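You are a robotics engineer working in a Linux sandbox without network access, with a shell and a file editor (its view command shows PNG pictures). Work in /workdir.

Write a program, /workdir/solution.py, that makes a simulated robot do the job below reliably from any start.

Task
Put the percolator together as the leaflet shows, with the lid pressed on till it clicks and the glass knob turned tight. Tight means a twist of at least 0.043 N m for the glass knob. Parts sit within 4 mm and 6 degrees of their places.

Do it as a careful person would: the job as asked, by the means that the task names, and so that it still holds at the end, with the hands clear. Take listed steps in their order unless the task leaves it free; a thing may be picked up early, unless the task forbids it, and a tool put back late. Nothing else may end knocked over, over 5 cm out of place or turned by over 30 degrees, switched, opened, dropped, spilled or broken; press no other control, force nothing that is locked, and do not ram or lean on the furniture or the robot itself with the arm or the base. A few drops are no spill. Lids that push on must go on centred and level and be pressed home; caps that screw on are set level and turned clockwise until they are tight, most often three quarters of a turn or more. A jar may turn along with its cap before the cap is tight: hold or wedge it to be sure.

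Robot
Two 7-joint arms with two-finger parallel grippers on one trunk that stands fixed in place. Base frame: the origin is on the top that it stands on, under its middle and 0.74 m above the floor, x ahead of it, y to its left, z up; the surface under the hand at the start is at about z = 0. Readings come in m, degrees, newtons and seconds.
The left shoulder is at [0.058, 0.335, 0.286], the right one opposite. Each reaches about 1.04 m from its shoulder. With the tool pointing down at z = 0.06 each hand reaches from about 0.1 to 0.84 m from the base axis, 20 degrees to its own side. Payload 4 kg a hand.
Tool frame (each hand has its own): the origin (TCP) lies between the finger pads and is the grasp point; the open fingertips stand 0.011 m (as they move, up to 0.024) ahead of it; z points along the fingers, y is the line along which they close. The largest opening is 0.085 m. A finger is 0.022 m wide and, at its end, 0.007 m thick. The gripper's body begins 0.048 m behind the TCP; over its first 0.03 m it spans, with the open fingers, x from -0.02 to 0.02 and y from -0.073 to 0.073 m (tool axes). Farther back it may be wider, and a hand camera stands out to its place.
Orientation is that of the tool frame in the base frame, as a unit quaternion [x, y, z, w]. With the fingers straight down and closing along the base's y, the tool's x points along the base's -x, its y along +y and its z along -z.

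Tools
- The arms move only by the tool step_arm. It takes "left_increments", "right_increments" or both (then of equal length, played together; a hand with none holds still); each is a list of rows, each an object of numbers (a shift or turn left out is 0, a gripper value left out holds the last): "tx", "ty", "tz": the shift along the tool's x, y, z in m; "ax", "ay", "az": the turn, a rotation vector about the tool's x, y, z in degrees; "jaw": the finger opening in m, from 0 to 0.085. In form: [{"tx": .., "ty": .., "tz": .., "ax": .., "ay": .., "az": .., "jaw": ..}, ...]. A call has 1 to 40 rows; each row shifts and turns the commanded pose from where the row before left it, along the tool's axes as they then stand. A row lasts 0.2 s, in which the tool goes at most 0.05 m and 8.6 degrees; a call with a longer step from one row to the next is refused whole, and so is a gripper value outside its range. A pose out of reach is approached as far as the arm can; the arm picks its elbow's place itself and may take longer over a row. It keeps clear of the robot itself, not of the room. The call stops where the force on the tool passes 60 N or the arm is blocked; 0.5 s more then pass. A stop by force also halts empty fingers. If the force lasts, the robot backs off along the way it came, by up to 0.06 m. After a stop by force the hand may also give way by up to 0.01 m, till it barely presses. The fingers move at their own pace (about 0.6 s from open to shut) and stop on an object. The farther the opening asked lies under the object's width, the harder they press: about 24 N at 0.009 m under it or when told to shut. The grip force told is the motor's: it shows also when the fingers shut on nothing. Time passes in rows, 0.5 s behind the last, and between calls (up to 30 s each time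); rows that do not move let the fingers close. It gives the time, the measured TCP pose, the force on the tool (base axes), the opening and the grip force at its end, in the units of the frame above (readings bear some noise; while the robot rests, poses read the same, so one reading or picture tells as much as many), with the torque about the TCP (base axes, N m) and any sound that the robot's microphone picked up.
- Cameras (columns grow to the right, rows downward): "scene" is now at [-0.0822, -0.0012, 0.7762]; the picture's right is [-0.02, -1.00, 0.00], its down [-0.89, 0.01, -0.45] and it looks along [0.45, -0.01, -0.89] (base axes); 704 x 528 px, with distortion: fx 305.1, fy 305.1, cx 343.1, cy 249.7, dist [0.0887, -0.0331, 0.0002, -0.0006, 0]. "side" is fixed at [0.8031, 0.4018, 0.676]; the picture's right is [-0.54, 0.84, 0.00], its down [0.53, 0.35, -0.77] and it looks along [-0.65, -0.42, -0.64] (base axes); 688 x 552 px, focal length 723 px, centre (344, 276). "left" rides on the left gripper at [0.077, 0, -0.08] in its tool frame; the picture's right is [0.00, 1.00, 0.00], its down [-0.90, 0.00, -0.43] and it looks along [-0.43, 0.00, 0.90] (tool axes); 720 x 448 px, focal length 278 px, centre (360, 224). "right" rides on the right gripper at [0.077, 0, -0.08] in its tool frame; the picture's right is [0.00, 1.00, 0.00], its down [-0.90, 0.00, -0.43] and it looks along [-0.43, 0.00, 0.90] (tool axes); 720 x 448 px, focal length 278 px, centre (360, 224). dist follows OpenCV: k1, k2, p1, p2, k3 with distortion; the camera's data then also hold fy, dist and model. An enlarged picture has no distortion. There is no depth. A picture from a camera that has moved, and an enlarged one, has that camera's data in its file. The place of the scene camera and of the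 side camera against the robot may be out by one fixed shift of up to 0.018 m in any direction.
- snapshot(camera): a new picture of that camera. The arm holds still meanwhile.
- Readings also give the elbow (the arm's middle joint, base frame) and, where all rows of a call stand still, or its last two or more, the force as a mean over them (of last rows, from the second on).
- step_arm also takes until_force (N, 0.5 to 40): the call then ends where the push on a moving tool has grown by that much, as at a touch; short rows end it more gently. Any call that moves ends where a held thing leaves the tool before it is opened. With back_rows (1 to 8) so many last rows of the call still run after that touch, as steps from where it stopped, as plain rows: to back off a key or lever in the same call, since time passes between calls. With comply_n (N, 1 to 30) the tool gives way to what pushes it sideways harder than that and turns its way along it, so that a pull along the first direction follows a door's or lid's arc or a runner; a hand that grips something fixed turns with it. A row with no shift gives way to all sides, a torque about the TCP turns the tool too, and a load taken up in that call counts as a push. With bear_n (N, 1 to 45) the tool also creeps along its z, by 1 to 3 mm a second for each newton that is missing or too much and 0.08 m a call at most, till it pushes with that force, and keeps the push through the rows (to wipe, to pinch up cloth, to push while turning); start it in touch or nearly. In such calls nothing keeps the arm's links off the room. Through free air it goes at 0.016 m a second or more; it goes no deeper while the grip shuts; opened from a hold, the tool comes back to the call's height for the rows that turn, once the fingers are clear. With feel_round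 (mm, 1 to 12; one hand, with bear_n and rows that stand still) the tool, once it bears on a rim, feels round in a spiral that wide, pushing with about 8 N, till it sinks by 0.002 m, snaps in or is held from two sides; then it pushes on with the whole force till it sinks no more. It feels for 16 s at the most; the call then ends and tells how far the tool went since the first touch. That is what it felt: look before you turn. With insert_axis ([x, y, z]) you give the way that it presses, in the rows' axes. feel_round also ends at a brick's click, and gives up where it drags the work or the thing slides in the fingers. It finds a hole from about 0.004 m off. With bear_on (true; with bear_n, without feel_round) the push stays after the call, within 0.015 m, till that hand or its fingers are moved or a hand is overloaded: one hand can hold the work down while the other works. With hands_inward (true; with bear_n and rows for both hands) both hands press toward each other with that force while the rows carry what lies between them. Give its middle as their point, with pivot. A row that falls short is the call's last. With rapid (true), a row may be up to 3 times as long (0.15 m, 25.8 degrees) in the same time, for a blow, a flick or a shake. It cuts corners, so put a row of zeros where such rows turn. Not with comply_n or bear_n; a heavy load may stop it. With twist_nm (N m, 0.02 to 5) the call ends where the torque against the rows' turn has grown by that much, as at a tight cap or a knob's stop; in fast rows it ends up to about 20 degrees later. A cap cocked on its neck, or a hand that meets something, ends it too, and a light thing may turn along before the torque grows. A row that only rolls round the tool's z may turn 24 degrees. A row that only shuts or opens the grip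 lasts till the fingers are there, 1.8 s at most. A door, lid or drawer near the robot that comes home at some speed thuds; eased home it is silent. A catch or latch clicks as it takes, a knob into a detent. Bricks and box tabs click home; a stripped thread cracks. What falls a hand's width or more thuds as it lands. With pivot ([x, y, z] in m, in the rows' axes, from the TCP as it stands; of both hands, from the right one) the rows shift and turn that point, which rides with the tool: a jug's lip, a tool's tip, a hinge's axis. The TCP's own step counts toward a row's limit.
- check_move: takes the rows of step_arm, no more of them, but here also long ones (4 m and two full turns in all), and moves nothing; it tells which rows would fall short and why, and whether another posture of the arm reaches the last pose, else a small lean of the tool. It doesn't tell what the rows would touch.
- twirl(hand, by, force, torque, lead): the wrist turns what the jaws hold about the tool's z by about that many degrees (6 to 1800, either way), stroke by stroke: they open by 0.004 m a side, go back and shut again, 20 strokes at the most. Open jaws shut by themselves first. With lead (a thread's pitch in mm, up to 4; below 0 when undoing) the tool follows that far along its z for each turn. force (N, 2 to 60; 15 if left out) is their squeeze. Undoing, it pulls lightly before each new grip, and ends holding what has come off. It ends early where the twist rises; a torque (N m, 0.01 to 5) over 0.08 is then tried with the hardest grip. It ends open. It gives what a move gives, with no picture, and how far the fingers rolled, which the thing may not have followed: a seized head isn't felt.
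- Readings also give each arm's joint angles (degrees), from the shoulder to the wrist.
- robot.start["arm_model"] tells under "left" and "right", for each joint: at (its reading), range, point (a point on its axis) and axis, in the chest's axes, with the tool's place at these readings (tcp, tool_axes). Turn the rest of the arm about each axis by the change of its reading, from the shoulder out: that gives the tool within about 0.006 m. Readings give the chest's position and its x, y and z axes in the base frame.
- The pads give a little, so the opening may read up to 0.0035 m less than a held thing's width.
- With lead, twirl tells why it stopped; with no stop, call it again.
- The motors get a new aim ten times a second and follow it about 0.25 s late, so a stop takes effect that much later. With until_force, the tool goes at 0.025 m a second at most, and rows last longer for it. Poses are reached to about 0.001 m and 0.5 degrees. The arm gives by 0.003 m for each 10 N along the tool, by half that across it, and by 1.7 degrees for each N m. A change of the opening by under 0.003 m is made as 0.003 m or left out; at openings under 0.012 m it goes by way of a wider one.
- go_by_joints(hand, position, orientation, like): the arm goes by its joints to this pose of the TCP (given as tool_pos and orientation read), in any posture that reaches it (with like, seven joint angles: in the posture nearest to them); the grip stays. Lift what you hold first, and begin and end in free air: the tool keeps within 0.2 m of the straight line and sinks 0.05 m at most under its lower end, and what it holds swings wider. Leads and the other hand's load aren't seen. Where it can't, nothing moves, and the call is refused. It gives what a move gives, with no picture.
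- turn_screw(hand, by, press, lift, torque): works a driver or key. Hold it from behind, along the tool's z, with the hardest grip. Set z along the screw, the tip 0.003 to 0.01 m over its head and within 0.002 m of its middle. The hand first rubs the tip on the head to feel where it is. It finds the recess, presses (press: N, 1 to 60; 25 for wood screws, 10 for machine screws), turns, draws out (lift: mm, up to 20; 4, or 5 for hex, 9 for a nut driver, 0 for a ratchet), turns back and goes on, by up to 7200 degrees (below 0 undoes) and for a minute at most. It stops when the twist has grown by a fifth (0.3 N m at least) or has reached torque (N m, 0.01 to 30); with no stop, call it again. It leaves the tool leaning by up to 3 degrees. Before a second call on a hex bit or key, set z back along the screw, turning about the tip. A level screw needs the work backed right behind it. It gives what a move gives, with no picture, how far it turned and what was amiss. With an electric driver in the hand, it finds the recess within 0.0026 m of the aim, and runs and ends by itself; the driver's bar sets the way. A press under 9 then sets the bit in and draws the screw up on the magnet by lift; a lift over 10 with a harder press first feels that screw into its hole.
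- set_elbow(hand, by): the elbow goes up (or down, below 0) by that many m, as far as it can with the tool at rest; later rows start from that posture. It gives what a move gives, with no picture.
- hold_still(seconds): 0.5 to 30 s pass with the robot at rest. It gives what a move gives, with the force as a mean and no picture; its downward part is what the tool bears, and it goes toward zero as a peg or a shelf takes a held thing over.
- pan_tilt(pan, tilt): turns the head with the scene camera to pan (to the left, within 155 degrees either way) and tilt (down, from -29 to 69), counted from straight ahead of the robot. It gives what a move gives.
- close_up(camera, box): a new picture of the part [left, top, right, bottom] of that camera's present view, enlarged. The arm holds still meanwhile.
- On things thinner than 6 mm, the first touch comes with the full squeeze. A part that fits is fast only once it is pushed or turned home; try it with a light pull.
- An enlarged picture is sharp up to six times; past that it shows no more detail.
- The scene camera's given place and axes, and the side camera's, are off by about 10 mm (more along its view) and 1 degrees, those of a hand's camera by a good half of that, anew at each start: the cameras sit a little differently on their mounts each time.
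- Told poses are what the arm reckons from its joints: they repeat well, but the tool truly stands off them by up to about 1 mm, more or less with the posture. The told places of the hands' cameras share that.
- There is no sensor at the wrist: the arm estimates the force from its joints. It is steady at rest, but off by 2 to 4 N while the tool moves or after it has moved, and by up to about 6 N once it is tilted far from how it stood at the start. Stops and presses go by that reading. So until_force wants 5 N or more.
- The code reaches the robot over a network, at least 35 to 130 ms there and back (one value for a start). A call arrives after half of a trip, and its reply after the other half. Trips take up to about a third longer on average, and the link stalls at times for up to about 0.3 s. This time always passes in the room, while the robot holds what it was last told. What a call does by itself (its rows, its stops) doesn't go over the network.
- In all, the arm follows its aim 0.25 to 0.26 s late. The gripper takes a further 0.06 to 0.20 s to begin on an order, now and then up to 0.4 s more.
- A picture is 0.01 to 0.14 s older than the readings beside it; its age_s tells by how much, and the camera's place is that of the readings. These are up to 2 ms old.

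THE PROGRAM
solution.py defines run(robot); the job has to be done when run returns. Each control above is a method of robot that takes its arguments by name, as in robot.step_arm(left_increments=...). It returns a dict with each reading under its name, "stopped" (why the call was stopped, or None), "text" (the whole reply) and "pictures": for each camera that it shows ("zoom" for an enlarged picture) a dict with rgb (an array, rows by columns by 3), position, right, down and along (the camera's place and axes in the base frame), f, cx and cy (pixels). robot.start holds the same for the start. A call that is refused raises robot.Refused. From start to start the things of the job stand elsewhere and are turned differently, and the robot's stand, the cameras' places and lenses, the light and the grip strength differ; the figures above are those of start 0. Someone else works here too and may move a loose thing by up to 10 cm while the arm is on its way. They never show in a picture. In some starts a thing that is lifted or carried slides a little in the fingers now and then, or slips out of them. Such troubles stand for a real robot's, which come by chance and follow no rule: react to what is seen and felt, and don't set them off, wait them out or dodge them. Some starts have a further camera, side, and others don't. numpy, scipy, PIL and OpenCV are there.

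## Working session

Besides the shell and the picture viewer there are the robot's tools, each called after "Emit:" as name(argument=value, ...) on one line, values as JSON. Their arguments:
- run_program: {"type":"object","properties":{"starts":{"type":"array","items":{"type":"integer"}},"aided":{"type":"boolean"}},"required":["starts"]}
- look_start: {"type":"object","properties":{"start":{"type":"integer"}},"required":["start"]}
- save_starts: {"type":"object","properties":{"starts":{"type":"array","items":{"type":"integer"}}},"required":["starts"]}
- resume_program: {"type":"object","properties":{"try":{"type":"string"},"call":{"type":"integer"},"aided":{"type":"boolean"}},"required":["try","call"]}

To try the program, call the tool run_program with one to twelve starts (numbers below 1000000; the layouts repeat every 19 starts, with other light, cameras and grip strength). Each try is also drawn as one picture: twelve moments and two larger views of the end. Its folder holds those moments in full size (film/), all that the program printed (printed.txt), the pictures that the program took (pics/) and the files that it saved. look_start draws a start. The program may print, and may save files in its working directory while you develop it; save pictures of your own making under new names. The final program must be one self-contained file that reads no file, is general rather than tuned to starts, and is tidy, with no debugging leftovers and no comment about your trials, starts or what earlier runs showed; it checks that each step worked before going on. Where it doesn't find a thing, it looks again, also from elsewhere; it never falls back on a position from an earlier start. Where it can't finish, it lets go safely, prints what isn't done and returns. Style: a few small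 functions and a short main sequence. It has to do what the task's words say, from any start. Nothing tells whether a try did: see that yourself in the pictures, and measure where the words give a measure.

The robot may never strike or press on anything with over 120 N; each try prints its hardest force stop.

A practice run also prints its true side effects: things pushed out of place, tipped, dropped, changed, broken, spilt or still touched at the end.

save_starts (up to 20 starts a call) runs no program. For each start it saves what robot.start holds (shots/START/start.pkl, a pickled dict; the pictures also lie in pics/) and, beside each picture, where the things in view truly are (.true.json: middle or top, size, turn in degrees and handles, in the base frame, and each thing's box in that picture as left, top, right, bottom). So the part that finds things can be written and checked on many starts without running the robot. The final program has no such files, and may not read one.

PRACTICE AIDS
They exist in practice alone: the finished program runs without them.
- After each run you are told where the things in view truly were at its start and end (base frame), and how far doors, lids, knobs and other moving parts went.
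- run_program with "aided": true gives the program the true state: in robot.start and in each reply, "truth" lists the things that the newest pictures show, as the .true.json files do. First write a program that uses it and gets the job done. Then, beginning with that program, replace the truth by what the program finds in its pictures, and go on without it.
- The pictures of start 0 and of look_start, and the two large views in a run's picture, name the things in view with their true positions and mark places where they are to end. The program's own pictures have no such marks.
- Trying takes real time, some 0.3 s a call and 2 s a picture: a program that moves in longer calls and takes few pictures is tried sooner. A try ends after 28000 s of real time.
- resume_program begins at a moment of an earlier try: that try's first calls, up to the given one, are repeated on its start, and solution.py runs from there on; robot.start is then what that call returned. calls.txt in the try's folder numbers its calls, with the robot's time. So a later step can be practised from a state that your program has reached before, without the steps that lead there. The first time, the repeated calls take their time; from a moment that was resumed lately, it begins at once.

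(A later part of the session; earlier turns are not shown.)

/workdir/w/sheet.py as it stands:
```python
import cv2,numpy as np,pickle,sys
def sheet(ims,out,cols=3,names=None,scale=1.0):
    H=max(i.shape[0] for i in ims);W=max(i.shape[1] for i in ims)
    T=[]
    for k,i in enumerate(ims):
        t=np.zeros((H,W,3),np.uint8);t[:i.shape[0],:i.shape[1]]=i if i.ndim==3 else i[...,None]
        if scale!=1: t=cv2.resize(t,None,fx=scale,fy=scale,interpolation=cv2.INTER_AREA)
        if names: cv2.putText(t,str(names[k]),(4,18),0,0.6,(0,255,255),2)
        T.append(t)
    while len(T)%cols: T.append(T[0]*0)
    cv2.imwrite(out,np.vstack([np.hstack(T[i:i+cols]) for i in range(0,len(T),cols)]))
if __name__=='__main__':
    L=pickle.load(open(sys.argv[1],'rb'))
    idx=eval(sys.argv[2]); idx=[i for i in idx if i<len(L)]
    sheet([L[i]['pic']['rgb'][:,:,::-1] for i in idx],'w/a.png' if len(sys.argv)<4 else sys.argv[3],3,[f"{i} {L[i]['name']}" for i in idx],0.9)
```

```bash
cd /workdir && cat src/c_search.py src/d_arm.py src/e_plan.py
```

```text
def apart(things, gap, count):
    """The best matches, leaving out those that repeat a better one."""
    best = []
    for thing in sorted(things, key=lambda thing: -thing.match):
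        if len(best) < count and all(norm(thing.foot - other.foot) + norm(thing.top - other.top) > gap for other in best):
            best.append(thing)
    return best


def rests(name):
    """The tilts at which a thing can lie still, each with the height of its middle."""
    section = shape(name)[0] - [0, Thing(name).height / 2]
    return [(tilt, (section @ [np.sin(a), -np.cos(a)]).max()) for tilt in RESTS.get(name, [0]) for a in [np.radians(tilt)]]


def grid(centre, span, step):
    steps = np.arange(-span, span + step / 2, step)
    return np.stack(np.meshgrid(steps + centre[0], steps + centre[1], 0), -1).reshape(-1, 3)


def search(view, name, centre, span, tilts):
    """Candidates for a thing at one of these rests, within the span round the centre."""
    model = Thing(name)
    grain = max(model.size / 25, view.pixel(np.r_[centre[:2], 0]))
    cells = int(span / (0.1 * view.eye[2])) + 1
    found = []
    for cell, (tilt, height) in product(grid(centre, span - span / cells, 2 * span / cells), tilts):
        if view.shows(grid(cell, span / cells, span / cells / 2) + UP * height).any():
            for yaw in np.linspace(0, 360, int(1.5 * model.size / grain) if 1 < tilt < 179 else 1, endpoint=False):
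                thing = model.moved(pose(cell + UP * (0.004 + height), yaw, tilt) @ pose(-model.middle))
                found += scan(view, thing, grid((0, 0), span / cells, 1.5 * grain), grain)
    return apart(found, 6 * grain, 4)


def spots(view, name, centre, span):
    """Places that are greener (the knob) or more glittering (the spring) than all round them, with a weight up to 1."""
    places, size = grid(centre, span + 0.03, 0.001) + UP * 0.016, Thing(name).size * 1000
    places = places.reshape(round(len(places) ** .5), -1, 3)
    pixels = view.project(places).astype(np.float32)
    top = cv2.remap(view.image, pixels, None, cv2.INTER_LINEAR, borderMode=cv2.BORDER_REPLICATE)
    shown = cv2.remap(view.open, pixels, None, cv2.INTER_NEAREST).astype(np.float32)
    if name == 'knob':
        cue = np.log(top + 0.05) @ np.float32([-0.7, 1, -0.3]) / 0.02
    else:
        cue = np.sqrt(abs(cv2.cornerMinEigenVal(top.mean(2), 5))) / 0.06
    share = cv2.GaussianBlur(shown, (0, 0), 0.3 * size)
    cue = np.where(share > 0.5, cv2.GaussianBlur(cue * shown, (0, 0), 0.3 * size) / (share + 1e-6), -np.inf)
    around = np.sort([np.roll(cue, step[:2].astype(int), (0, 1)) for step in ring(1.4 * size, 0, 16)[0]], 0)[-2]
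    cue = np.where((share > 0.7) & (around > -np.inf), cue - np.maximum(around, -100), 0)
    if name == 'knob':
        cue *= cv2.GaussianBlur(top[..., 1], (0, 0), 0.3 * size) > 0.75 * np.percentile(top[..., 1], 85)
    peaks = (cue == cv2.dilate(cue, np.ones((25, 25)))) & (cue > 0.3)
    return [(min(cue[peaks][k], 1), places[peaks][k]) for k in np.argsort(-cue[peaks])[:3]]


def refit(thing, views, reach, span):
    """The fit of a thing at rest. Only wide parts can lean on something, and only lying ones have a heading."""
    lean = 3 if thing.size > 0.03 and thing.name != 'pot' else 0
    return fit(thing, views, (5, 5, 5, lean, lean, 10 if 30 < thing.tilt < 150 else 0), reach, span)


def find(view, name, centre, span, fallen=False):
    """Matches for a thing within the span round the centre; a rest that accounts for fewer edges counts less."""
    if name in ('knob', 'spring'):
        found = [(weight, thing) for weight, place in spots(view, name, centre, span)
                 for tilt in rests(name) for thing in search(view, name, place, Thing(name).size / 3, [tilt])[:2]]
    else:
        found = [(1, thing) for thing in search(view, name, centre, span, rests(name)[:None if fallen else 1])]
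    fits = [(weight, refit(thing, [view], thing.size / 30, thing.size / 8)) for weight, thing in found]
    lengths = np.array([len(thing.outline(view.eye, thing.size / 22)[0]) for _, thing in fits])
    return [Thing(name, thing.at, weight * thing.match * (length / lengths.max()) ** .5)
            for (weight, thing), length in zip(fits, lengths)]


def best(things):
    return max(things, key=lambda thing: thing.match, default=None)


def find_fittings(views, pot, solids, yaw=None):
    """The pot's spout and handle, and with them the way that it is turned. A known yaw holds unless they show clearly."""
    def tried(other):
        thing = Thing('fittings', pose(pot.foot, other))
        marks = [(view, *view.marks(thing, [pot, *solids])[:2]) for view in views]
        met = sum(view.agreement(carry(thing.at, points), ways @ thing.at[:3, :3].T, 0.002)[0] * len(points)
                  for view, points, ways in marks if len(points))
        return met / (1 + sum(len(mark[1]) for mark in marks)) ** .5 - 2 * (yaw is not None and abs(wrap(other - yaw)) > 25)

    clearness, rough = max((tried(other), other) for other in range(0, 360, 3))
    if clearness < 3 and yaw is not None:
        return Thing('fittings', pose(pot.foot, yaw))
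    return fit(Thing('fittings', pose(pot.foot, rough)), views, (0, 0, 0, 0, 0, 3), 0.003, solids=[pot, *solids])


def find_leaflet(wide, views):
    """The leaflet is tried wherever its printed side would face the wide view."""
    found = [thing for yaw in range(-120, 121, 4)
             for thing in scan(wide, Thing('leaflet', pose((0.5, 0, 0), yaw)), grid((0, 0), 0.45, 0.01), 0.006)]
    rough = [fit(thing, [wide], (20, 20, 10, 0, 0, 5), 0.02) for thing in apart(found, 0.05, 6)]
    return best(fit(thing, views, (20, 20, 10, 1, 1, 3), 0.01) for thing in rough)


# ---------------------------------------------------------------- arms

DOWN = pose(roll=180)
UPPER_ARM, FOREARM, HAND = 0.421, 0.314, 0.31
CRUISE = 0.22  # height of the tool over the table when it goes about


class Trouble(Exception):
    """A step did not work."""


def tool_pose(place, yaw=0., lean=0., roll=0.):
    """A hand that points down with its camera toward the yaw, and is then leant so that the camera rises."""
    return pose(place, yaw) @ DOWN @ pose(pitch=lean, roll=roll)


def attitude(at):
    """The yaw, lean and roll of a tool pose."""
    return heading(at[:, 0]), 90 - angle(at[:3, 0], UP), heading(-at[2, [2, 1]])


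def raised(at, by):
    return pose(UP * by) @ at


def gap_between(a, b):
    """How far two poses lie apart, with a degree counted as 2 mm."""
    return norm(a[:3, 3] - b[:3, 3]) + 0.002 * np.degrees(Rotation.from_matrix(a[:3, :3].T @ b[:3, :3]).magnitude())


def room(at, opening, points, held=None):
    """The least distance from the hand, and from what it holds, to any of the points."""
    points = points[norm(points - at[:3, 3] + 0.08 * at[:3, 2], axis=1) < 0.28]
    solids = [Hand(at, opening)] + ([held.moved(at)] if held else [])
    return min(solid.distance(points).min(initial=1) for solid in solids)


def close_up(robot, camera, full, point, radius):
    """An enlarged picture round a point of the camera's full view."""
    size = np.array(full.open.shape[::-1])
    half = np.clip(2 * radius / full.pixel(point) / size[1], 1 / 6, 1) * size / 2
    middle = np.clip(full.project(point), half, size - half)
    return robot.close_up(camera=camera, box=np.r_[middle - half, middle + half].round().tolist())['pictures']['zoom']


class Arm:
    def __init__(self, robot, name, side):
        self.robot, self.name, self.side = robot, name, side
        self.shoulder = np.array([0.058, 0.335 * side, 0.286])
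        self.home = tool_pose((0.33, 0.45 * side, 0.37))
        self.mount, self.held, self.clicked = np.eye(4), None, False
        self.read(robot.start)
        self.first_at, self.first_view = self.at, View(robot.start['pictures'][name])

    def read(self, reply):
        self.at = pose(reply[self.name + '_tool_pos'])
        self.at[:3, :3] = Rotation.from_quat(reply[self.name + '_orientation']).as_matrix()
        self.opening = reply[self.name + '_gripper_width']
        self.twist = -self.side * reply[self.name + '_joint angles'][6]
        self.clicked |= any(sound in line for line in reply['text'].splitlines() if line.startswith('heard')
                            for sound in ('snap', 'click'))

    def wrist(self, at):
        return at[:3, 3] - HAND * at[:3, 2] - self.shoulder

    def strain(self, at):
        """Grows from 0 toward the limits of reach, and is infinite beyond them."""
        wrist = self.wrist(at)
        span, twist = norm(wrist), abs(wrap(heading(at[:, 0]) - heading(wrist)))
        if not 0.27 < span < 0.715 or wrist[0] < 0.03 or twist > 135:
            return np.inf
        slope = np.arcsin(wrist[2] / span) - np.arccos((span ** 2 + FOREARM ** 2 - UPPER_ARM ** 2) / (2 * span * FOREARM))
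        bend = angle(pose(yaw=heading(wrist), pitch=-np.degrees(slope))[:3, 0], at[:3, 2])
        return twist / 40 + 200 * max(0, 0.3 - span, span - 0.68) + max(0, bend - 100) if bend < 112 else np.inf

    def way(self, start, goal, stride):
        """The poses from start to goal, turning the way round that the last joint allows."""
        ends = []
        for at, twist in ((start, self.twist), (goal, 0)):
            (yaw, lean, roll), ahead = attitude(at), heading(self.wrist(at)) + twist
            ends.append(np.r_[at[:3, 3], ahead + wrap(yaw - ahead), lean, roll])
        change = ends[1] - ends[0]
        count = int(max(norm(change[:3]) / stride, abs(change[3:]).sum() / 7)) + 1
        return [tool_pose(stance[:3], *stance[3:]) for stance in np.linspace(*ends, count + 1)]

    def step(self, rows, **options):
        """Plays the rows, and tells whether they ran to their end."""
        for first in range(0, len(rows), 40):
            reply = self.robot.step_arm(**{self.name + '_increments': rows[first:first + 40]}, **options)
            self.read(reply)
            if self.held and (not self.grips(self.held.name) or 'left the tool' in (reply['stopped'] or '')):
                name, self.held = self.held.name, None
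                raise Trouble(f'the {name} left the fingers')
            if reply['stopped']:
                return False
        return True

    def move(self, goal, stride=0.04, **options):
        steps = [inv(a) @ b for a, b in pairwise(self.way(self.at, goal, stride))]
        rows = [np.r_[step[:3, 3], Rotation.from_matrix(step[:3, :3]).as_rotvec(degrees=True)] for step in steps]
        return self.step([dict(zip(('tx', 'ty', 'tz', 'ax', 'ay', 'az'), row.tolist())) for row in rows], **options)

    def go(self, goal):
        for _ in range(3):
            if gap_between(self.at, goal) < 0.008:
                return
            if not self.move(goal):
                raise Trouble(f'the {self.name} arm met something')
        if gap_between(self.at, goal) > 0.02:
            raise Trouble(f'the {self.name} arm fell short')

    def lower(self, goal):
        """Goes gently to the goal, or till something is touched."""
        self.move(goal, 0.005, until_force=8)

    def travel(self, goal, points):
        """Up, across at the lowest height that is clear of the points, and down."""
        def legs(height):
            return [raised(at, max(0, height - at[2, 3])) for at in (self.at, goal)]

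        def clearance(height):
            return min([0.025] + [room(at, self.opening, points, self.held) for at in self.way(*legs(height), 0.02)[1:-1]])

        heights = np.arange(np.clip(goal[2, 3], CRUISE, 0.3), 0.45, 0.04)
        for at in legs(next((height for height in heights if clearance(height) >= 0.025), None) or max(heights, key=clearance)):
            self.go(at)
        self.go(goal)

    def jaw(self, opening):
        self.held = None
        self.step([{'jaw': min(opening, 0.085)}])

    def grips(self, name):
        return abs(self.opening - 2 * PARTS[name].radius) < 0.004

    def look(self, point, radius):
        """A view round the point, with the hand itself left out."""
        picture = close_up(self.robot, self.name, self.first_view, carry(self.first_at @ inv(self.at), point), radius)
        return View(picture, self.mount).cover([Hand(self.at, self.opening)])

    def check_grip(self):
        """Measures where the held part sits in the fingers, in which it may have slid."""
        part = self.held.moved(self.at)
        view = self.look(part.middle, 1.3 * part.size + 0.008)
        part = fit(part, [view], (1.6, 0.5, 3, 0.5, 2, 0), 0.0015, 0.009, frame=self.at)
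        if part.match > 0.3:
            self.held = part.moved(inv(self.at))


# ---------------------------------------------------------------- planning

# Each part is gripped on a band of this radius, at this height over its foot and this far behind the fingertips.
# It is centred on what it goes onto, its foot ends at the seat, and it may come to rest that much short of it.
Part = namedtuple('Part', 'radius hold depth onto seat short')
PARTS = {
    'stem': Part(0.0044, 0.127, 0.012, 'pot', 0.004, 0.012),
    'spring': Part(0.0069, 0.011, 0.004, 'stem', 0.048, 0.01),
    'basket': Part(0.0067, 0.037, 0.012, 'stem', 0.066, 0.006),
    'filter': Part(0.0107, 0.010, 0.006, 'basket', 0.070, 0.006),
    'spreader': Part(0.0086, 0.009, 0.005, 'stem', 0.116, 0.006),
    'lid': Part(0.0149, 0.023, 0.003, 'pot', 0.122, 0.005),
    'knob': Part(0.0164, 0.017, 0.005, 'lid', 0.144, 0.004),
}
GAPE = 0.016  # how much wider than a part the fingers open
LEANS = (-35, 71)  # between these leans the hand stays off the table
Plan = namedtuple('Plan', 'arm part grasp goal into_pot')


def opening_for(name):
    return 2 * PARTS[name].radius + GAPE


def post(x, y, radius, low, high):
    return np.vstack([ring(radius, z, 24)[0] + [x, y, 0] for z in np.arange(low, high, 0.02)])


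def grasp_on(part, slant):
    """The tool pose that grips the part at this slant to its axis, with the fingertips off the part and the table."""
    radius, hold, depth = PARTS[part.name][:3]
    depth = abs(np.cos(np.radians(slant))) * depth + abs(np.sin(np.radians(slant))) * 0.008
    at = part.at @ tool_pose(UP * hold, lean=slant) @ pose(UP * (depth - fingertip(2 * radius)))
    corners = list(product((-0.011, 0.011), (-radius - 0.004, radius + 0.004), [fingertip(2 * radius)]))
    floor = part.points()[:, 2].min()
    for lift in np.arange(0, 0.012, 0.001):
        tips = carry(raised(at, lift), corners)
        if min(part.distance(tips).min(), tips[:, 2].min() - floor) > 0.0015:
            break
    return raised(at, lift)


@lru_cache
def slants(name):
    """The slants at which the open hand gets round the part's band without touching the rest of it."""
    part = Thing(name, pose(UP))
    return [slant for slant in range(-180, 180, 10) if room(grasp_on(part, slant), opening_for(name), part.points()) > 0]


def grasps(part):
    """All grasps that close about level, each as its slant, the part turned to face it, and the tool pose."""
    part = Thing(part.name, pose(part.middle, heading(part.axis), part.tilt) @ pose(-UP * part.height / 2))
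    for turn, slant in product(range(0, 360, 15), range(-180, 180, 10)):
        turned = Thing(part.name, part.at @ pose(yaw=turn))
        _, lean, roll = attitude(turned.at @ tool_pose(UP, lean=slant))
        if LEANS[0] < lean < LEANS[1] and abs(roll) < 12 and slant in slants(part.name):
            yield slant, turned, grasp_on(turned, slant)


def aligned(at, held, foot):
    """The tool pose next to the given one in which the held part stands upright on this point."""
    part = held.moved(at)
    return pose(foot) @ nudge([0, 0, 0, *np.cross(part.axis, UP)]) @ pose(-part.foot) @ at


def viewpoint(at, held, foot):
    """A pose in which the camera sees past the held part, straight down onto the point."""
    back = unit(at[:3, 0] * [1, 1, 0]) * max(held.radius + 0.018, 0.05)
    return aligned(at, held, foot - back + UP * 0.025)


def hover(arm, place, yaw):
    """A pose above the place, leant as little as the reach allows."""
    poses = [tool_pose([*place[:2], max(CRUISE, place[2] + 0.1)], yaw, lean) for lean in (0, 10, -10, 20, -20, 30, -30, 40)]
    return next((at for at in poses if arm.strain(at) < np.inf), poses[0])


def effort(arm, at, opening, points, others=()):
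    """The cost of coming straight down to a pose, and of the other poses that go with it."""
    strain = max(arm.strain(other) for other in (at, raised(at, 0.05), *others))
    if strain == np.inf:
        return strain
    least = min(room(other, opening, points) for other in [*others, *(raised(at, z) for z in (0, 0.025, 0.06, 0.1, 0.15))])
    return strain + 1200 * max(0, 0.02 - least) + 40 * max(0, -arm.side * at[1, 3]) if least > 0.003 else np.inf


def goal_in_pot(arm, held, stack, points):
    """The best tool pose in which to let go of the part in the pot, as deep as the hand has room, and its cost."""
    pot, opening = stack[0], opening_for(held.name)
    inner = np.vstack([[thing.top] if thing.name == 'stem' else thing.points() for thing in stack])
    seat = pot.foot + UP * PARTS[held.name].seat
    drop = next((z for z in np.arange(0, 0.046, 0.002) if room(pose(seat + UP * z) @ inv(held.at), opening, inner) > 0.005), None)
    if drop is None:
        return np.inf, None
    goals = [pose(seat + UP * drop, yaw) @ inv(held.at) for yaw in range(0, 360, 30)]
    entry = pot.foot + UP * max(thing.top[2] for thing in stack)
    return min(((300 * drop + effort(arm, at, opening, points, [viewpoint(at, held, entry)]), at) for at in goals), key=first)


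def goal_on_table(arm, part, grasp, places, points):
    """The best tool pose in which to set the part down, nearer to upright or easier to get at, and its cost."""
    held, goals = part.moved(inv(grasp)), [(np.inf, None)]
    own = np.r_[part.middle[:2], part.points()[:, 2].min()]
    for (tilt, height), side, place in product(rests(part.name), (1, -1), [own, *places]):
        if tilt < part.tilt + (-20 if norm(place - own) < 0.05 else 20):
            rest = pose(UP * height, 0, side * tilt) @ pose(-UP * part.height / 2) @ inv(held.at)
            if LEANS[0] < attitude(rest)[1] < LEANS[1] and abs(attitude(rest)[2]) < 1:
                cost = 100 + tilt + 40 * norm(place[:2] - [0.35, 0]) + 10 * (place is own)
                goals += [(cost + arm.strain(at), at) for yaw in range(0, 360, 30) for at in [pose(place, yaw) @ rest]]
    goals = [goal for goal in sorted(goals, key=first)[:24] if goal[0] < np.inf]
    return min([(cost + effort(arm, at, opening_for(part.name), points), at) for cost, at in goals
                if held.moved(at).distance(points).min() > 0.005] + [(np.inf, None)], key=first)


def first(items):
    return items[0]
```

```bash
cd /workdir && cat src/f_task.py; cat dev/hooks.py dev/lib.py dev/build.sh
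```

```text
# ---------------------------------------------------------------- the job

SEEN = 0.35  # the least match at which a thing counts as seen
TILES = list(product((0.28, 0.68), (0.33, 0, -0.33)))  # the middles of the scene camera's close-ups


class Bench:
    """The robot, and what it knows of the things before it."""

    def __init__(self, robot):
        self.robot = robot
        self.arms = [Arm(robot, 'left', 1), Arm(robot, 'right', -1)]
        self.things = {}  # where each thing on the table was last seen
        self.done = []  # the parts that are in the pot
        self.places = []  # level places that parts were taken from
        self.failed = []  # grasps that did not work
        self.mistaken = []  # matches that a closer look did not bear out
        self.drift = np.zeros(3)  # the error of the scene camera's place
        self.scene = self.plan = None

    def seat(self, name):
        return Thing(name, pose(self.things['pot'].foot + UP * PARTS[name].seat))

    def stack(self):
        return [self.things['pot'], *map(self.seat, self.done)]

    def others(self, *but):
        return [thing for name, thing in self.things.items() if name not in but]

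    def obstacles(self, arm, *but):
        robot = [post(0, 0, 0.06, 0, 0.7)] + [post(*other.shoulder[:2], 0.07, 0, 0.35) for other in self.arms]
        robot += [post(*other.home[:2, 3], 0.08, 0.34, 0.7) for other in self.arms if other is not arm]
        parts = self.stack()[1:] if 'pot' in self.things and 'pot' not in but else []
        return np.vstack(robot + [thing.points() for thing in self.others(*but) + parts])

    def park(self, *but):
        for arm in self.arms:
            if arm not in but:
                arm.travel(arm.home, self.obstacles(arm))

    def travel(self, arm, goal):
        self.park(arm)
        arm.travel(goal, self.obstacles(arm))

    # ------------------------------------------------------------ looking

    def scene_view(self, point, radius):
        picture = close_up(self.robot, 'scene', self.scene, np.array(point), radius)
        return View({**picture, 'position': picture['position'] + self.drift})

    def hand_views(self):
        """Views from the hands, high over one part of the table after another."""
        for arm in self.arms:
            for x, y in ((0.3, 0.05), (0.3, 0.28), (0.55, 0.28), (0.55, 0.05)) if not arm.held else ():
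                self.travel(arm, tool_pose((x, y * arm.side, 0.36)))
                yield arm.look(np.array([x, y * arm.side, 0]), 0.25), (x, y * arm.side)

    def pick_out(self, name, sights, fallen=False):
        """The best match for a thing in these views, away from what is known to be something else."""
        known = self.others(name) + [thing for thing in self.mistaken if thing.name == name]
        found = best(thing for view, centre in sights for thing in find(view.cover(known), name, centre, 0.2, fallen))
        return found if found and found.match > SEEN else None

    def survey(self, names, wanted):
        """Looks for the named things with the scene camera, and goes on with the hands' for the one that is wanted."""
        self.park(*(arm for arm in self.arms if arm.held))
        sights = [(self.scene_view((*centre, 0), 0.2), centre) for centre in TILES]
        self.things = {thing.name: thing for thing in self.others(*names)}
        self.things['leaflet'] = find_leaflet(self.scene_view((0.4, 0, 0), 1), [view for view, _ in sights])
        for name in names:
            found = self.pick_out(name, sights, fallen=name == wanted and self.plan is not None)
            if name == wanted and not found:
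                found = next(filter(None, (self.pick_out(name, [sight], True) for sight in self.hand_views())), None)
            if found and name == 'pot':
                self.set_pot(found, [view for view, _ in sights], found.foot[2])
            elif found:
                self.things[name] = found
        if wanted not in self.things:
            raise Trouble(f'the {wanted} is nowhere to be seen')

    def facing(self):
        return heading(self.things['fittings'].at[:, 0]) if 'fittings' in self.things else None

    def set_pot(self, seen, views, floor=0.):
        self.things['pot'] = Thing('pot', pose((*seen.foot[:2], floor)))
        self.things['fittings'] = find_fittings(views, self.things['pot'], self.stack()[1:], self.facing())

    def follow_pot(self, views, span):
        """Finds the pot again, by its rim or its lid. Tells how far it has moved, or None if it isn't seen."""
        pot = self.things['pot']
        marks = [pot] * ('lid' not in self.done) + [self.seat('lid')] * ('spreader' in self.done)
        found = best(fit(thing, views, (5, 5, 0.5, 0, 0, 0), 0.0015, 0.006) for mark in marks
                     for thing in search(views[0], mark.name, mark.foot, span, [(0, mark.middle[2] - 0.004)]))
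        if found and found.match > SEEN:
            self.set_pot(found, views)
            return norm(found.foot[:2] - pot.foot[:2])

    def calibrate(self, arm):
        """Finds how the hand's camera sits on its mount, from where the pot shows when seen from five sides."""
        sights, arm.mount = [], np.eye(4)
        for turn, offset in ((0, (0, 0, 0.17)), (100, (0, 0.04, 0.09)), (0, (-0.06, 0, 0.08)), (-100, (0, -0.04, 0.09)),
                             (0, (0.02, 0, 0.08))):
            pot = self.things['pot']
            yaw = heading(pot.foot - arm.shoulder) + turn
            self.travel(arm, tool_pose(carry(pose(pot.top, yaw), offset), yaw))
            view = arm.look(pot.top, 0.085 if sights else 0.18)
            found = best(find(view, 'pot', pot.foot, 0.04 if sights else 0.13))
            if not found or found.match < SEEN:
                del self.things['pot']
                raise Trouble('the pot is not where it was')
            found = fit(found, [view], (5, 5, 10, 1, 1, 0), 0.0015, 0.005)
            self.things['pot'] = Thing('pot', pose((*found.top[:2], 0)))
            sights.append((view.told, carry(view.to_camera, found.top)))

        def misses(guess):
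            rim = [*guess[6:], pot.height]
            return np.concatenate([carry(told @ nudge(guess[:6]), point) - rim for told, point in sights] + [guess[:6] * 0.02])

        solved = least_squares(misses, [0] * 6 + [*pot.foot[:2]], x_scale=0.01)
        if abs(solved.fun).max() > 0.0015:
            raise Trouble('the views of the pot do not agree')
        arm.mount = nudge(solved.x[:6])
        self.follow_pot([arm.look(pot.top, 0.11)], 0.02)

    def prepare(self):
        """Finds the pot, puts the three cameras right by it, and then finds the parts."""
        self.robot.pan_tilt(pan=0, tilt=58)
        self.scene = View(self.robot.snapshot(camera='scene')['pictures']['scene'])
        self.survey(['pot'], 'pot')
        for arm in self.arms:
            self.calibrate(arm)
        self.park()
        pot = self.things['pot']
        view = self.scene_view(pot.middle, 0.13)
        found = best(fit(thing, [view], (20, 20, 20, 1, 1, 0), 0.003, 0.01) for thing in find(view, 'pot', pot.foot, 0.05))
        if found and found.match > SEEN:
            self.drift += pot.middle - found.middle
        self.survey(self.loose(), 'stem')

    def loose(self):
        """The parts that are not yet in the pot, those that are easiest to see first."""
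        return [name for name in ('basket', 'lid', 'filter', 'spreader', 'stem', 'knob', 'spring') if name not in self.done]

    def inspect(self, arm, name):
        """Finds the part again from above, with its neighbours, and returns a close view of it."""
        part = self.things.pop(name)
        view = arm.look(part.middle, 0.16)
        for other in self.others('leaflet', 'pot', 'fittings'):
            found = refit(other, [view], 0.003, 0.01)
            if found.match > 0.5:
                self.things[other.name] = found
        found = best(find(view.cover(self.others()), name, part.middle, 0.12, part.tilt > 30))
        if found:
            view = arm.look(found.middle, 1.3 * found.size + 0.015).cover(self.others())
            found = best(find(view, name, found.middle, 0.015, part.tilt > 30))
        if not found or found.match < SEEN:
            self.mistaken.append(part)
            raise Trouble(f'the {name} is not where it was seen')
        self.things[name] = found
        return view

    def sight(self, arm, goal):
        """Brings the held part next to the pot's axis, and returns the point at which it has to enter."""
        for _ in range(4):
            entry = self.things['pot'].foot + UP * max(thing.top[2] for thing in self.stack())
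            self.travel(arm, viewpoint(goal, arm.held, entry))
            view = arm.look(entry, 0.075).cover([arm.held.moved(arm.at)])
            moved = self.follow_pot([view], 0.03)
            if moved is not None and moved < 0.008:
                break
            if moved is None:
                arm.go(raised(arm.at, 0.1))
                if self.follow_pot([arm.look(entry, 0.2).cover([arm.held.moved(arm.at)])], 0.13) is None:
                    self.survey(['pot'], 'pot')
        else:
            raise Trouble('the pot is not found again')
        arm.check_grip()
        onto = next(thing for thing in self.stack() if thing.name == PARTS[arm.held.name].onto)
        if onto.name == 'stem':
            view = arm.look(onto.top, 0.015).cover([arm.held.moved(arm.at)])
            onto = Thing('tip', pose(onto.top - UP * Thing('tip').height))
        onto = fit(onto, [view], (2, 2, 0.3, 0, 0, 0), 0.001, 0.004)
        return np.r_[onto.top[:2], entry[2]]

    def in_place(self, arm, name):
        """The part as two views into the pot show it, if it sits where it belongs."""
        views = []
        for turn in (-40, 40):
            pot = self.things['pot']
            yaw = heading(pot.foot - arm.shoulder) + turn
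            self.travel(arm, tool_pose(carry(pose(pot.foot, yaw), (0.02, 0, 0.23)), yaw))
            if not views:
                self.follow_pot([arm.look(pot.top, 0.1)], 0.03)
            seat = self.seat(name)
            views.append(arm.look(seat.middle, seat.size + 0.012))
        rest = [thing for thing in self.stack() if thing.name != name]
        part = fit(seat, views, (2, 2, 3, 1, 1, 0), 0.0015, 0.004, rest)
        shown = np.mean([view.evidence(part, rest) for view in views]) > SEEN
        off = part.middle - seat.middle
        return part if shown and max(norm(off[:2]), abs(off[2])) < 0.004 and part.tilt < 5 else None

    # ------------------------------------------------------------ handling

    def choose(self, name, arms):
        """The easiest way to get the part into the pot or, failing that, nearer to it, if there is any."""
        plans, options = [(np.inf, None)], list(grasps(self.things[name]))
        for into_pot, arm in product((True, False), arms):
            points, goals = self.obstacles(arm, name), {}
            for slant, part, grasp in options:
                if (abs(slant) <= 35 if into_pot else min(plans, key=first)[0] > 100) and arm.strain(grasp) < np.inf:
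                    if slant not in goals:
                        goals[slant] = (goal_in_pot(arm, part.moved(inv(grasp)), self.stack(), self.obstacles(arm, name, 'pot'))
                                        if into_pot else goal_on_table(arm, part, grasp, self.places, points))
                    cost = goals[slant][0] + abs(slant) * into_pot + 30 * sum(gap_between(grasp, at) < 0.09 for at in self.failed)
                    if cost < min(plans, key=first)[0]:
                        cost += effort(arm, grasp, opening_for(name), points, [hover(arm, grasp[:3, 3], heading(grasp[:, 0]))])
                        plans.append((cost, Plan(arm, part, grasp, goals[slant][1], into_pot)))
        return min(plans, key=first)[1]

    def grip(self, arm, part, grasp):
        arm.move(raised(grasp, 0.02))
        arm.lower(grasp)
        if arm.at[2, 3] > grasp[2, 3] + 0.004:
            raise Trouble(f'the fingers met something beside the {part.name}')
        arm.jaw(0)
        if not arm.grips(part.name):
            raise Trouble(f'the fingers missed the {part.name}')
        arm.held = part.moved(inv(arm.at))

    def pick(self, name):
        """Takes the part from the table, after a look from above and another from close by."""
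        plan = self.choose(name, self.arms)
        for _ in range(3):
            place = self.things[name].middle
            arm = plan.arm if plan else min(self.arms, key=lambda arm: abs(norm(place - arm.shoulder) - 0.45))
            self.travel(arm, hover(arm, plan.grasp[:3, 3], heading(plan.grasp[:, 0])) if plan else
                        hover(arm, place, heading(place - arm.shoulder)))
            view = self.inspect(arm, name)
            plan = self.choose(name, self.arms)
            if not plan:
                raise Trouble(f'no hand can take the {name} as it lies')
            if plan.arm is arm and norm(self.things[name].middle - place) < 0.04:
                break
        arm = plan.arm
        self.failed.append(plan.grasp)
        arm.jaw(opening_for(name))
        self.travel(arm, raised(plan.grasp, 0.045))
        part = refit(plan.part, [view, arm.look(plan.part.middle, 1.3 * plan.part.size + 0.005).cover(self.others(name))], 0.0015, 0.004)
        if part.match < SEEN:
            raise Trouble(f'the {name} has moved')
        self.plan = plan._replace(part=part, grasp=part.at @ inv(plan.part.at) @ plan.grasp)
        self.grip(arm, part, self.plan.grasp)
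        self.failed.pop()
        del self.things[name]
        if part.tilt < 2 and part.radius > 0.02:
            self.places.append(part.foot)
        return self.plan

    def let_go(self, arm):
        arm.jaw(arm.opening + 0.01)
        arm.go(raised(arm.at, max(0.05, 0.2 - arm.at[2, 3])))

    def set_down(self, arm, goal):
        self.travel(arm, raised(goal, 0.03))
        arm.lower(raised(goal, -0.008))
        self.things[arm.held.name] = arm.held.moved(arm.at)
        self.let_go(arm)

    def insert(self, arm, goal):
        """Lowers the held part to its seat. Where it catches, it is lifted, sighted anew and tried a little aside."""
        name, end = arm.held.name, self.plan.part.moved(goal @ inv(self.plan.grasp)).foot[2]
        for aside in ((0, 0), (1.3, 0), (-1.3, 0), (0, 1.2), (0, -1.2), (2.8, 0), (-2.8, 0)):
            entry, aside = self.sight(arm, goal), goal[:3, :2] @ aside * [0.001, 0.001, 0]
            for height in (0.025, 0.014, 0.005):
                arm.move(aligned(goal, arm.held, entry + aside + UP * height))
            # The basket's long tube takes the stem along, back to the middle of the pot.
            middle = self.things['pot'].foot if name == 'basket' else entry
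            arm.lower(aligned(goal, arm.held, np.r_[middle[:2], end - 0.002] + aside))
            if arm.held.moved(arm.at).foot[2] < end + PARTS[name].short:
                return self.let_go(arm)
        raise Trouble(f'the {name} does not go in')

    def put_in(self, name):
        if name not in self.things:
            if self.plan and self.plan.part.name == name and self.in_place(self.plan.arm, name):
                return self.done.append(name)
            self.survey(self.loose(), name)
        for _ in range(5):
            arm, _, _, goal, into_pot = self.pick(name)
            if into_pot:
                self.insert(arm, goal)
                if not self.in_place(arm, name):
                    raise Trouble(f'the {name} is not seen in its place')
                return self.done.append(name)
            self.set_down(arm, goal)
        raise Trouble(f'the {name} does not stand up')

    def regrip(self, name, turn):
        """Grips the topmost part from straight above, the hand turned by so much from its middle position."""
        arm = min(self.arms, key=lambda arm: arm.strain(tool_pose(self.seat(name).top, heading(self.seat(name).top - arm.shoulder)))
                  + (arm is not self.plan.arm))
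        part = self.in_place(arm, name)
        if not part:
            raise Trouble(f'the {name} is not seen in its place')
        part = Thing(name, pose((*part.middle[:2], self.seat(name).foot[2]), heading(part.foot - arm.shoulder) + turn))
        arm.jaw(opening_for(name))
        self.travel(arm, raised(grasp_on(part, 0), 0.04))
        self.grip(arm, part, grasp_on(part, 0))
        arm.held = None
        return arm, part

    def press_lid(self):
        arm, _ = self.regrip('lid', 0)
        for force in (30, 45, 45):
            arm.step([{}] * 12, bear_n=force)
            if any(arm.clicked for arm in self.arms):
                return self.let_go(arm)
        raise Trouble('the lid does not click')

    def tighten_knob(self):
        """Turns the knob while pressing the pot onto the table, till the pot turns along. That takes a twist well above tight."""
        arm, knob = self.regrip('knob', 72)
        grasp, before = grasp_on(knob, 0), self.facing()
        for stroke in range(1, 49):
            arm.step([{'az': 6}] * 3, bear_n=10)
            self.follow_pot([arm.look(self.things['pot'].top, 0.12)], 0.01)
            if wrap(before - self.facing()) > 6:
                self.let_go(arm)
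                if not self.in_place(arm, 'knob') or wrap(before - self.facing()) < 4:
                    raise Trouble('the knob is not sure to be tight')
                return
            if stroke % 8 == 0:
                arm.jaw(opening_for('knob'))
                grasp[:2, 3] = self.things['pot'].foot[:2]
                arm.go(raised(grasp, 0.01))
                self.grip(arm, knob, grasp)
                arm.held = None
        raise Trouble('the knob does not get tight')

    def recover(self):
        """Sets down whatever is held where it was taken from, and clears the hands."""
        for arm in self.arms:
            if arm.held:
                self.set_down(arm, self.plan.grasp)
            elif arm.at[2, 3] < 0.2:
                self.let_go(arm)


def attempt(bench, step):
    """Tells whether the step worked, at the first go or a later one."""
    for _ in range(5):
        try:
            bench.recover()
            step()
            return True
        except (Trouble, bench.robot.Refused) as trouble:
            print(trouble)
    return False


def run(robot):
    bench = Bench(robot)
    steps = [('find the pot and its parts', bench.prepare)]
    for name in PARTS:
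        steps.append((f'put in the {name}', partial(bench.put_in, name)))
        if name == 'lid':
            steps.append(('press the lid home', bench.press_lid))
    steps.append(('turn the knob tight', bench.tighten_knob))
    while steps and attempt(bench, steps[0][1]):
        steps.pop(0)
    attempt(bench, bench.park)
    print('Not done: ' + ', '.join(title for title, _ in steps) if steps else 'The percolator is together.')


# ==== DEV HOOKS ====
import pickle as _pk, time as _tm
_F=open('dev.txt','w');_print=print
def print(*a,**k): _print(*a,file=_F,flush=True); (len(a)==1 and str(a[0])[0] not in ' #') and _print(*a)
_LOG=[];_T={};_S={}
_N={'stem':'pump stem','spring':'basket spring','basket':'coffee basket','filter':'filter disc','spreader':'spreader plate','lid':'percolator lid','knob':'glass knob','pot':'percolator pot'}
def _r(v,k=1e3,n=1): return (np.asarray(v,float)*k).round(n).tolist()
def _err(t):
    x=_T.get(_N.get(t.name))
    if not x: return ''
    c=np.array(x['centre'])
    if t.name=='pot': a=np.radians(x['yaw']); c=c-0.0175*np.array([np.cos(a),np.sin(a),0])
    return f" err{_r(t.middle-c)} tt{x['tilt']}"
def _d(t): return 'None' if t is None else f"{t.name} m{t.match:.2f} {_r(t.foot)} t{t.tilt:.1f}"+_err(t)
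class _Robot:
    def __init__(s,r): s.r=r; s.start=r.start; s.Refused=r.Refused; s.n=0; s.t=0
    def __getattr__(s,k):
        def f(**a):
            s.n+=1; r=getattr(s.r,k)(**a)
            if 'truth' in r and r['pictures']:
                for t in r['truth']: _T[t['name']]=t
            if 't' in r:
                s.t=r['t']; _S['last']=r
                n=[l for l in r['text'].split('head pan')[1].split('\n')[1:] if l and 'so far' not in l]
                if n: print(f'   [{s.n}] NOTE',[l[:90] for l in n])
                for h in ('left','right'):
                    e=r[h+'_elbow']
                    if e[2]<0.3 or abs(e[1])>0.68: print('   ELBOW',h,e,r[h+'_joint angles'])
            for c,p in r.get('pictures',{}).items():
                q={x:y for x,y in p.items() if x!='rgb'}; q['jpg']=cv2.imencode('.jpg',p['rgb'][:,:,::-1],[1,96,cv2.IMWRITE_JPEG_SAMPLING_FACTOR,cv2.IMWRITE_JPEG_SAMPLING_FACTOR_444])[1]
                _LOG.append(dict(call=s.n,cam=a.get('camera'),pic=q,truth=r.get('truth'),name=_S.get('where'),
                    arms={x.name:(x.at,x.opening,x.mount,x.held and (x.held.name,x.held.at)) for x in _S['b'].arms},things={k:t.at for k,t in _S['b'].things.items()},done=list(_S['b'].done)))
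            return r
        return f
def _wrap(cls,name,after):
    f=getattr(cls,name)
    def g(s,*a,**k):
        _S['where']=name; n=_S['r'].n
        if name in ('put_in','press_lid','tighten_knob','prepare'): print(f'## {name} {a} call {n} t {_S["r"].t:.0f} pic {len(_LOG)}'); _save()
        pre=s.held if cls is Arm else None
        r=f(s,*a,**k); m=after(s,a,r,pre)
        if m: print(f' {name}[{len(_LOG)-1}]',m)
        return r
    setattr(cls,name,g)
def _save():
    b=_S['b']; _S.setdefault('states',{})[_S['r'].n]=dict(things={k:t.at for k,t in b.things.items()},done=list(b.done),places=list(b.places),drift=b.drift.copy(),mounts=[a.mount for a in b.arms])
_no=lambda s,a,r,p:None
for _k in ('put_in','press_lid','tighten_knob'): _wrap(Bench,_k,_no)
_wrap(Bench,'prepare',lambda s,a,r,p:f'drift {_r(s.drift)}')
_wrap(Bench,'survey',lambda s,a,r,p:''.join('\n      '+_d(t) for t in s.things.values()))
_wrap(Bench,'calibrate',lambda s,a,r,p:f'{a[0].name} {_r(a[0].mount[:3,3])} {_r(Rotation.from_matrix(a[0].mount[:3,:3]).as_rotvec(degrees=True),1,2)} res {_S.get("res")} '+_d(s.things['pot']))
_ls=least_squares
def least_squares(*a,**k):
    r=_ls(*a,**k); _S['res']=round(abs(r.fun).max()*1e3,2); return r
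_wrap(Bench,'inspect',lambda s,a,r,p:_d(s.things[a[1]]))
_wrap(Bench,'choose',lambda s,a,r,p:'NONE' if not r else f"{r.arm.name} grasp {_r(attitude(r.grasp),1,0)} goal {_r(r.goal[:3,3],1e3,0)} {_r(attitude(r.goal),1,0)} pot {r.into_pot}")
_wrap(Bench,'grip',lambda s,a,r,p:_d(a[1])+f' w {a[0].opening} off {_r(a[0].at[:3,3]-a[2][:3,3])}')
_wrap(Bench,'sight',lambda s,a,r,p:f"{_r(r)} rel pot {_r((r-s.things['pot'].foot)[:2])} m{_S['fit'].match:.2f}"+_err(s.things['pot']))
_wrap(Bench,'in_place',lambda s,a,r,p:f"{'ok' if r else 'NO'} rel {_r(_S['fit'].middle-s.seat(a[1]).middle)} ev {_S['ev'][-2:]} "+_d(_S['fit']))
_wrap(Bench,'follow_pot',lambda s,a,r,p:(f"moved {r} yaw {heading(s.things['fittings'].at[:,0]):.1f} m{s.things['fittings'].match:.2f} true {[_T.get(_N[k],{}).get('yaw') for k in ('pot','lid','knob')]} z {s.plan.arm.at[2,3]:.4f} Mz {_S['last'][s.plan.arm.name+'_moment'][2]}" if r is None or r>0.005 or 'knob' in s.done else None) if s.plan else None)
_wrap(Arm,'check_grip',lambda s,a,r,p:f"shift {_r(s.held.middle-p.middle)} turn {angle(s.held.axis,p.axis):.1f} "+_d(s.held.moved(s.at)))
_wrap(Arm,'lower',lambda s,a,r,p:(f"off {_r(s.at[:3,3]-a[0][:3,3])} foot {s.held.moved(s.at).foot[2]*1e3:.1f} F {_S['last'][s.name+'_ft_force']}" if s.held else None))
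_fit=fit
def fit(*a,**k):
    _S['fit']=_fit(*a,**k); return _S['fit']
_ev=View.evidence
def _e(s,*a):
    r=_ev(s,*a); _S.setdefault('ev',[]).append(round(float(r),2)); return r
View.evidence=_e
_best=best
def best(x):
    r=_best(x)
    if r: _S['fit']=r
    return r
_init=Bench.__init__
def _i(s,r): _S['b']=s; _init(s,r)
Bench.__init__=_i
_run=run
def run(robot):
    _S['r']=_Robot(robot)
    try: _run(_S['r'])
    finally:
        _pk.dump(_LOG,open('log.pkl','wb')); _pk.dump(_S.get('states'),open('states.pkl','wb')); print('calls',_S['r'].n,'t',_S['r'].t)
import sys,pickle,glob,json,time,types
sys.path[:0]=['/workdir/w']
from sheet import sheet
import numpy as np,cv2
cv2.setNumThreads(1)
def source(): return ''.join(open(f).read() for f in sorted(glob.glob('/workdir/src/*.py')))
open('/workdir/w/sol.py','w').write(source())
from sol import *
import sol
NAME={'stem':'pump stem','spring':'basket spring','basket':'coffee basket','filter':'filter disc','spreader':'spreader plate','lid':'percolator lid','knob':'glass knob','pot':'percolator pot','leaflet':'percolator leaflet'}
def true(start):
    T={}
    for s in (start%19,start%19+19):
      for f in glob.glob(f'/workdir/shots/{s}/pics/*.true.json'):
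        for t in json.load(open(f))['things']: T[t['name']]=t
    out={k:T[n] for k,n in NAME.items() if n in T}
    for k,t in out.items():
        t['c']=np.array(t['centre'])
        if k=='pot': a=np.radians(t['yaw']); t['c']=t['c']-0.0175*np.array([np.cos(a),np.sin(a),0])
    return out
def draw(view,things,im=None,col=(0,0,255)):
    if im is None: im=(255*np.clip(view.image,0,1)**1.5).astype(np.uint8)[:,:,::-1].copy()
    for t in things:
        for p in view.project(carry(t.at,view.marks(t)[0])): cv2.circle(im,tuple(np.round(p*16).astype(int).tolist()),10,col,-1,cv2.LINE_AA,4)
    return im
def mountof(x):
    m=np.eye(4); m[:3,:3]=Rotation.from_rotvec(x[:3]).as_matrix().T; m[:3,3]=x[3:6]; return m
def tool(r,h):
    T=np.eye(4);T[:3,:3]=Rotation.from_quat(r[h+'_orientation']).as_matrix();T[:3,3]=r[h+'_tool_pos']; return T
SURVEY=sorted(glob.glob('/workdir/runs/01[34]_start*'),key=lambda s:int(s.split('start')[1]))
def crop(v,things,c,r,n=280,gain=1.5):
    p=v.project(c); w=int(r/v.pixel(c)); k=n/(2*w)
    im=cv2.resize(cv2.getRectSubPix(v.image[:,:,::-1].copy(),(2*w,2*w),tuple(p)),(n,n),interpolation=cv2.INTER_CUBIC)
    im=(255*np.clip((im-im.mean())*gain+.5,0,1)).astype(np.uint8)
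    for t in things:
        for q in v.project(carry(t.at,v.marks(t)[0])): cv2.circle(im,tuple(((q-p)*k+n/2-.5).round().astype(int).tolist()),1,(0,0,255),-1)
    return im
def tile(s,c):
    L=pickle.load(open([x for x in SURVEY if x.endswith('start%d'%s)][0]+'/log.pkl','rb'))
    return min([View(l['pic']) for l in L[1:]],key=lambda v:norm(v.project(c)-[352,262]))
def load(run):
    d=sorted(glob.glob(f'/workdir/runs/{run}*'))[0]; L=pickle.load(open(d+'/log.pkl','rb'))
    for l in L: l['pic']['rgb']=cv2.imdecode(l['pic']['jpg'],1)[:,:,::-1]
    return L
def view(l,cover=True):
    if l['cam']=='scene': return View(l['pic'])
    at,op,mount,held=l['arms'][l['cam']]; v=View(l['pic'],mount)
    return v.cover([Hand(at,op)]) if cover else v
def held(l):
    at,op,mount,h=l['arms'][l['cam']]; return Thing(h[0],at@h[1])
def known(l): return {k:Thing(k,a) for k,a in l['things'].items()}
def truth(l,k):
    return next((t for t in l['truth'] or [] if t['name']==NAME[k]),None)
np.set_printoptions(suppress=True,linewidth=200)
def polar(v,at,h,r0,r1,n=160,m=720,gain=2):
    a=np.linspace(0,2*np.pi,m,endpoint=False)+np.radians(heading(carry(inv(at),v.eye))); r=np.linspace(r1,r0,n)[:,None]/1e3
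    P=carry(at,np.dstack([r*np.cos(a),r*np.sin(a),h/1e3+0*r*a]))
    im=cv2.remap(v.image[:,:,::-1].copy(),v.project(P).astype(np.float32),None,cv2.INTER_CUBIC)
    im=(255*np.clip((im-im.mean())*gain+.5,0,1)).astype(np.uint8)
    for k in range(int(np.ceil(r0)),int(r1)+1):
        y=int(round((r1-k)/(r1-r0)*(n-1)))
        for x in range(0,m,90): cv2.line(im,(x,y),(x+6,y),(0,0,255),1)
        cv2.putText(im,str(k),(8,y+4),0,.35,(0,255,255),1)
    return im
def old(run,i):
    C=pickle.load(open('/workdir/w/cal8.pkl','rb')); l=_old(run)[i]; return View(l['pic'],mountof(C[l['hand']])),l
@lru_cache
def _old(run): return pickle.load(open(f'/workdir/runs/{run}_start4/log.pkl','rb'))
#!/bin/bash
cd /workdir; if [ "$1" = final ]; then cat src/*.py > solution.py; else cat src/*.py dev/hooks.py $1 > solution.py; fi; python3 -c "import ast;ast.parse(open('solution.py').read())"; wc -l solution.py
```

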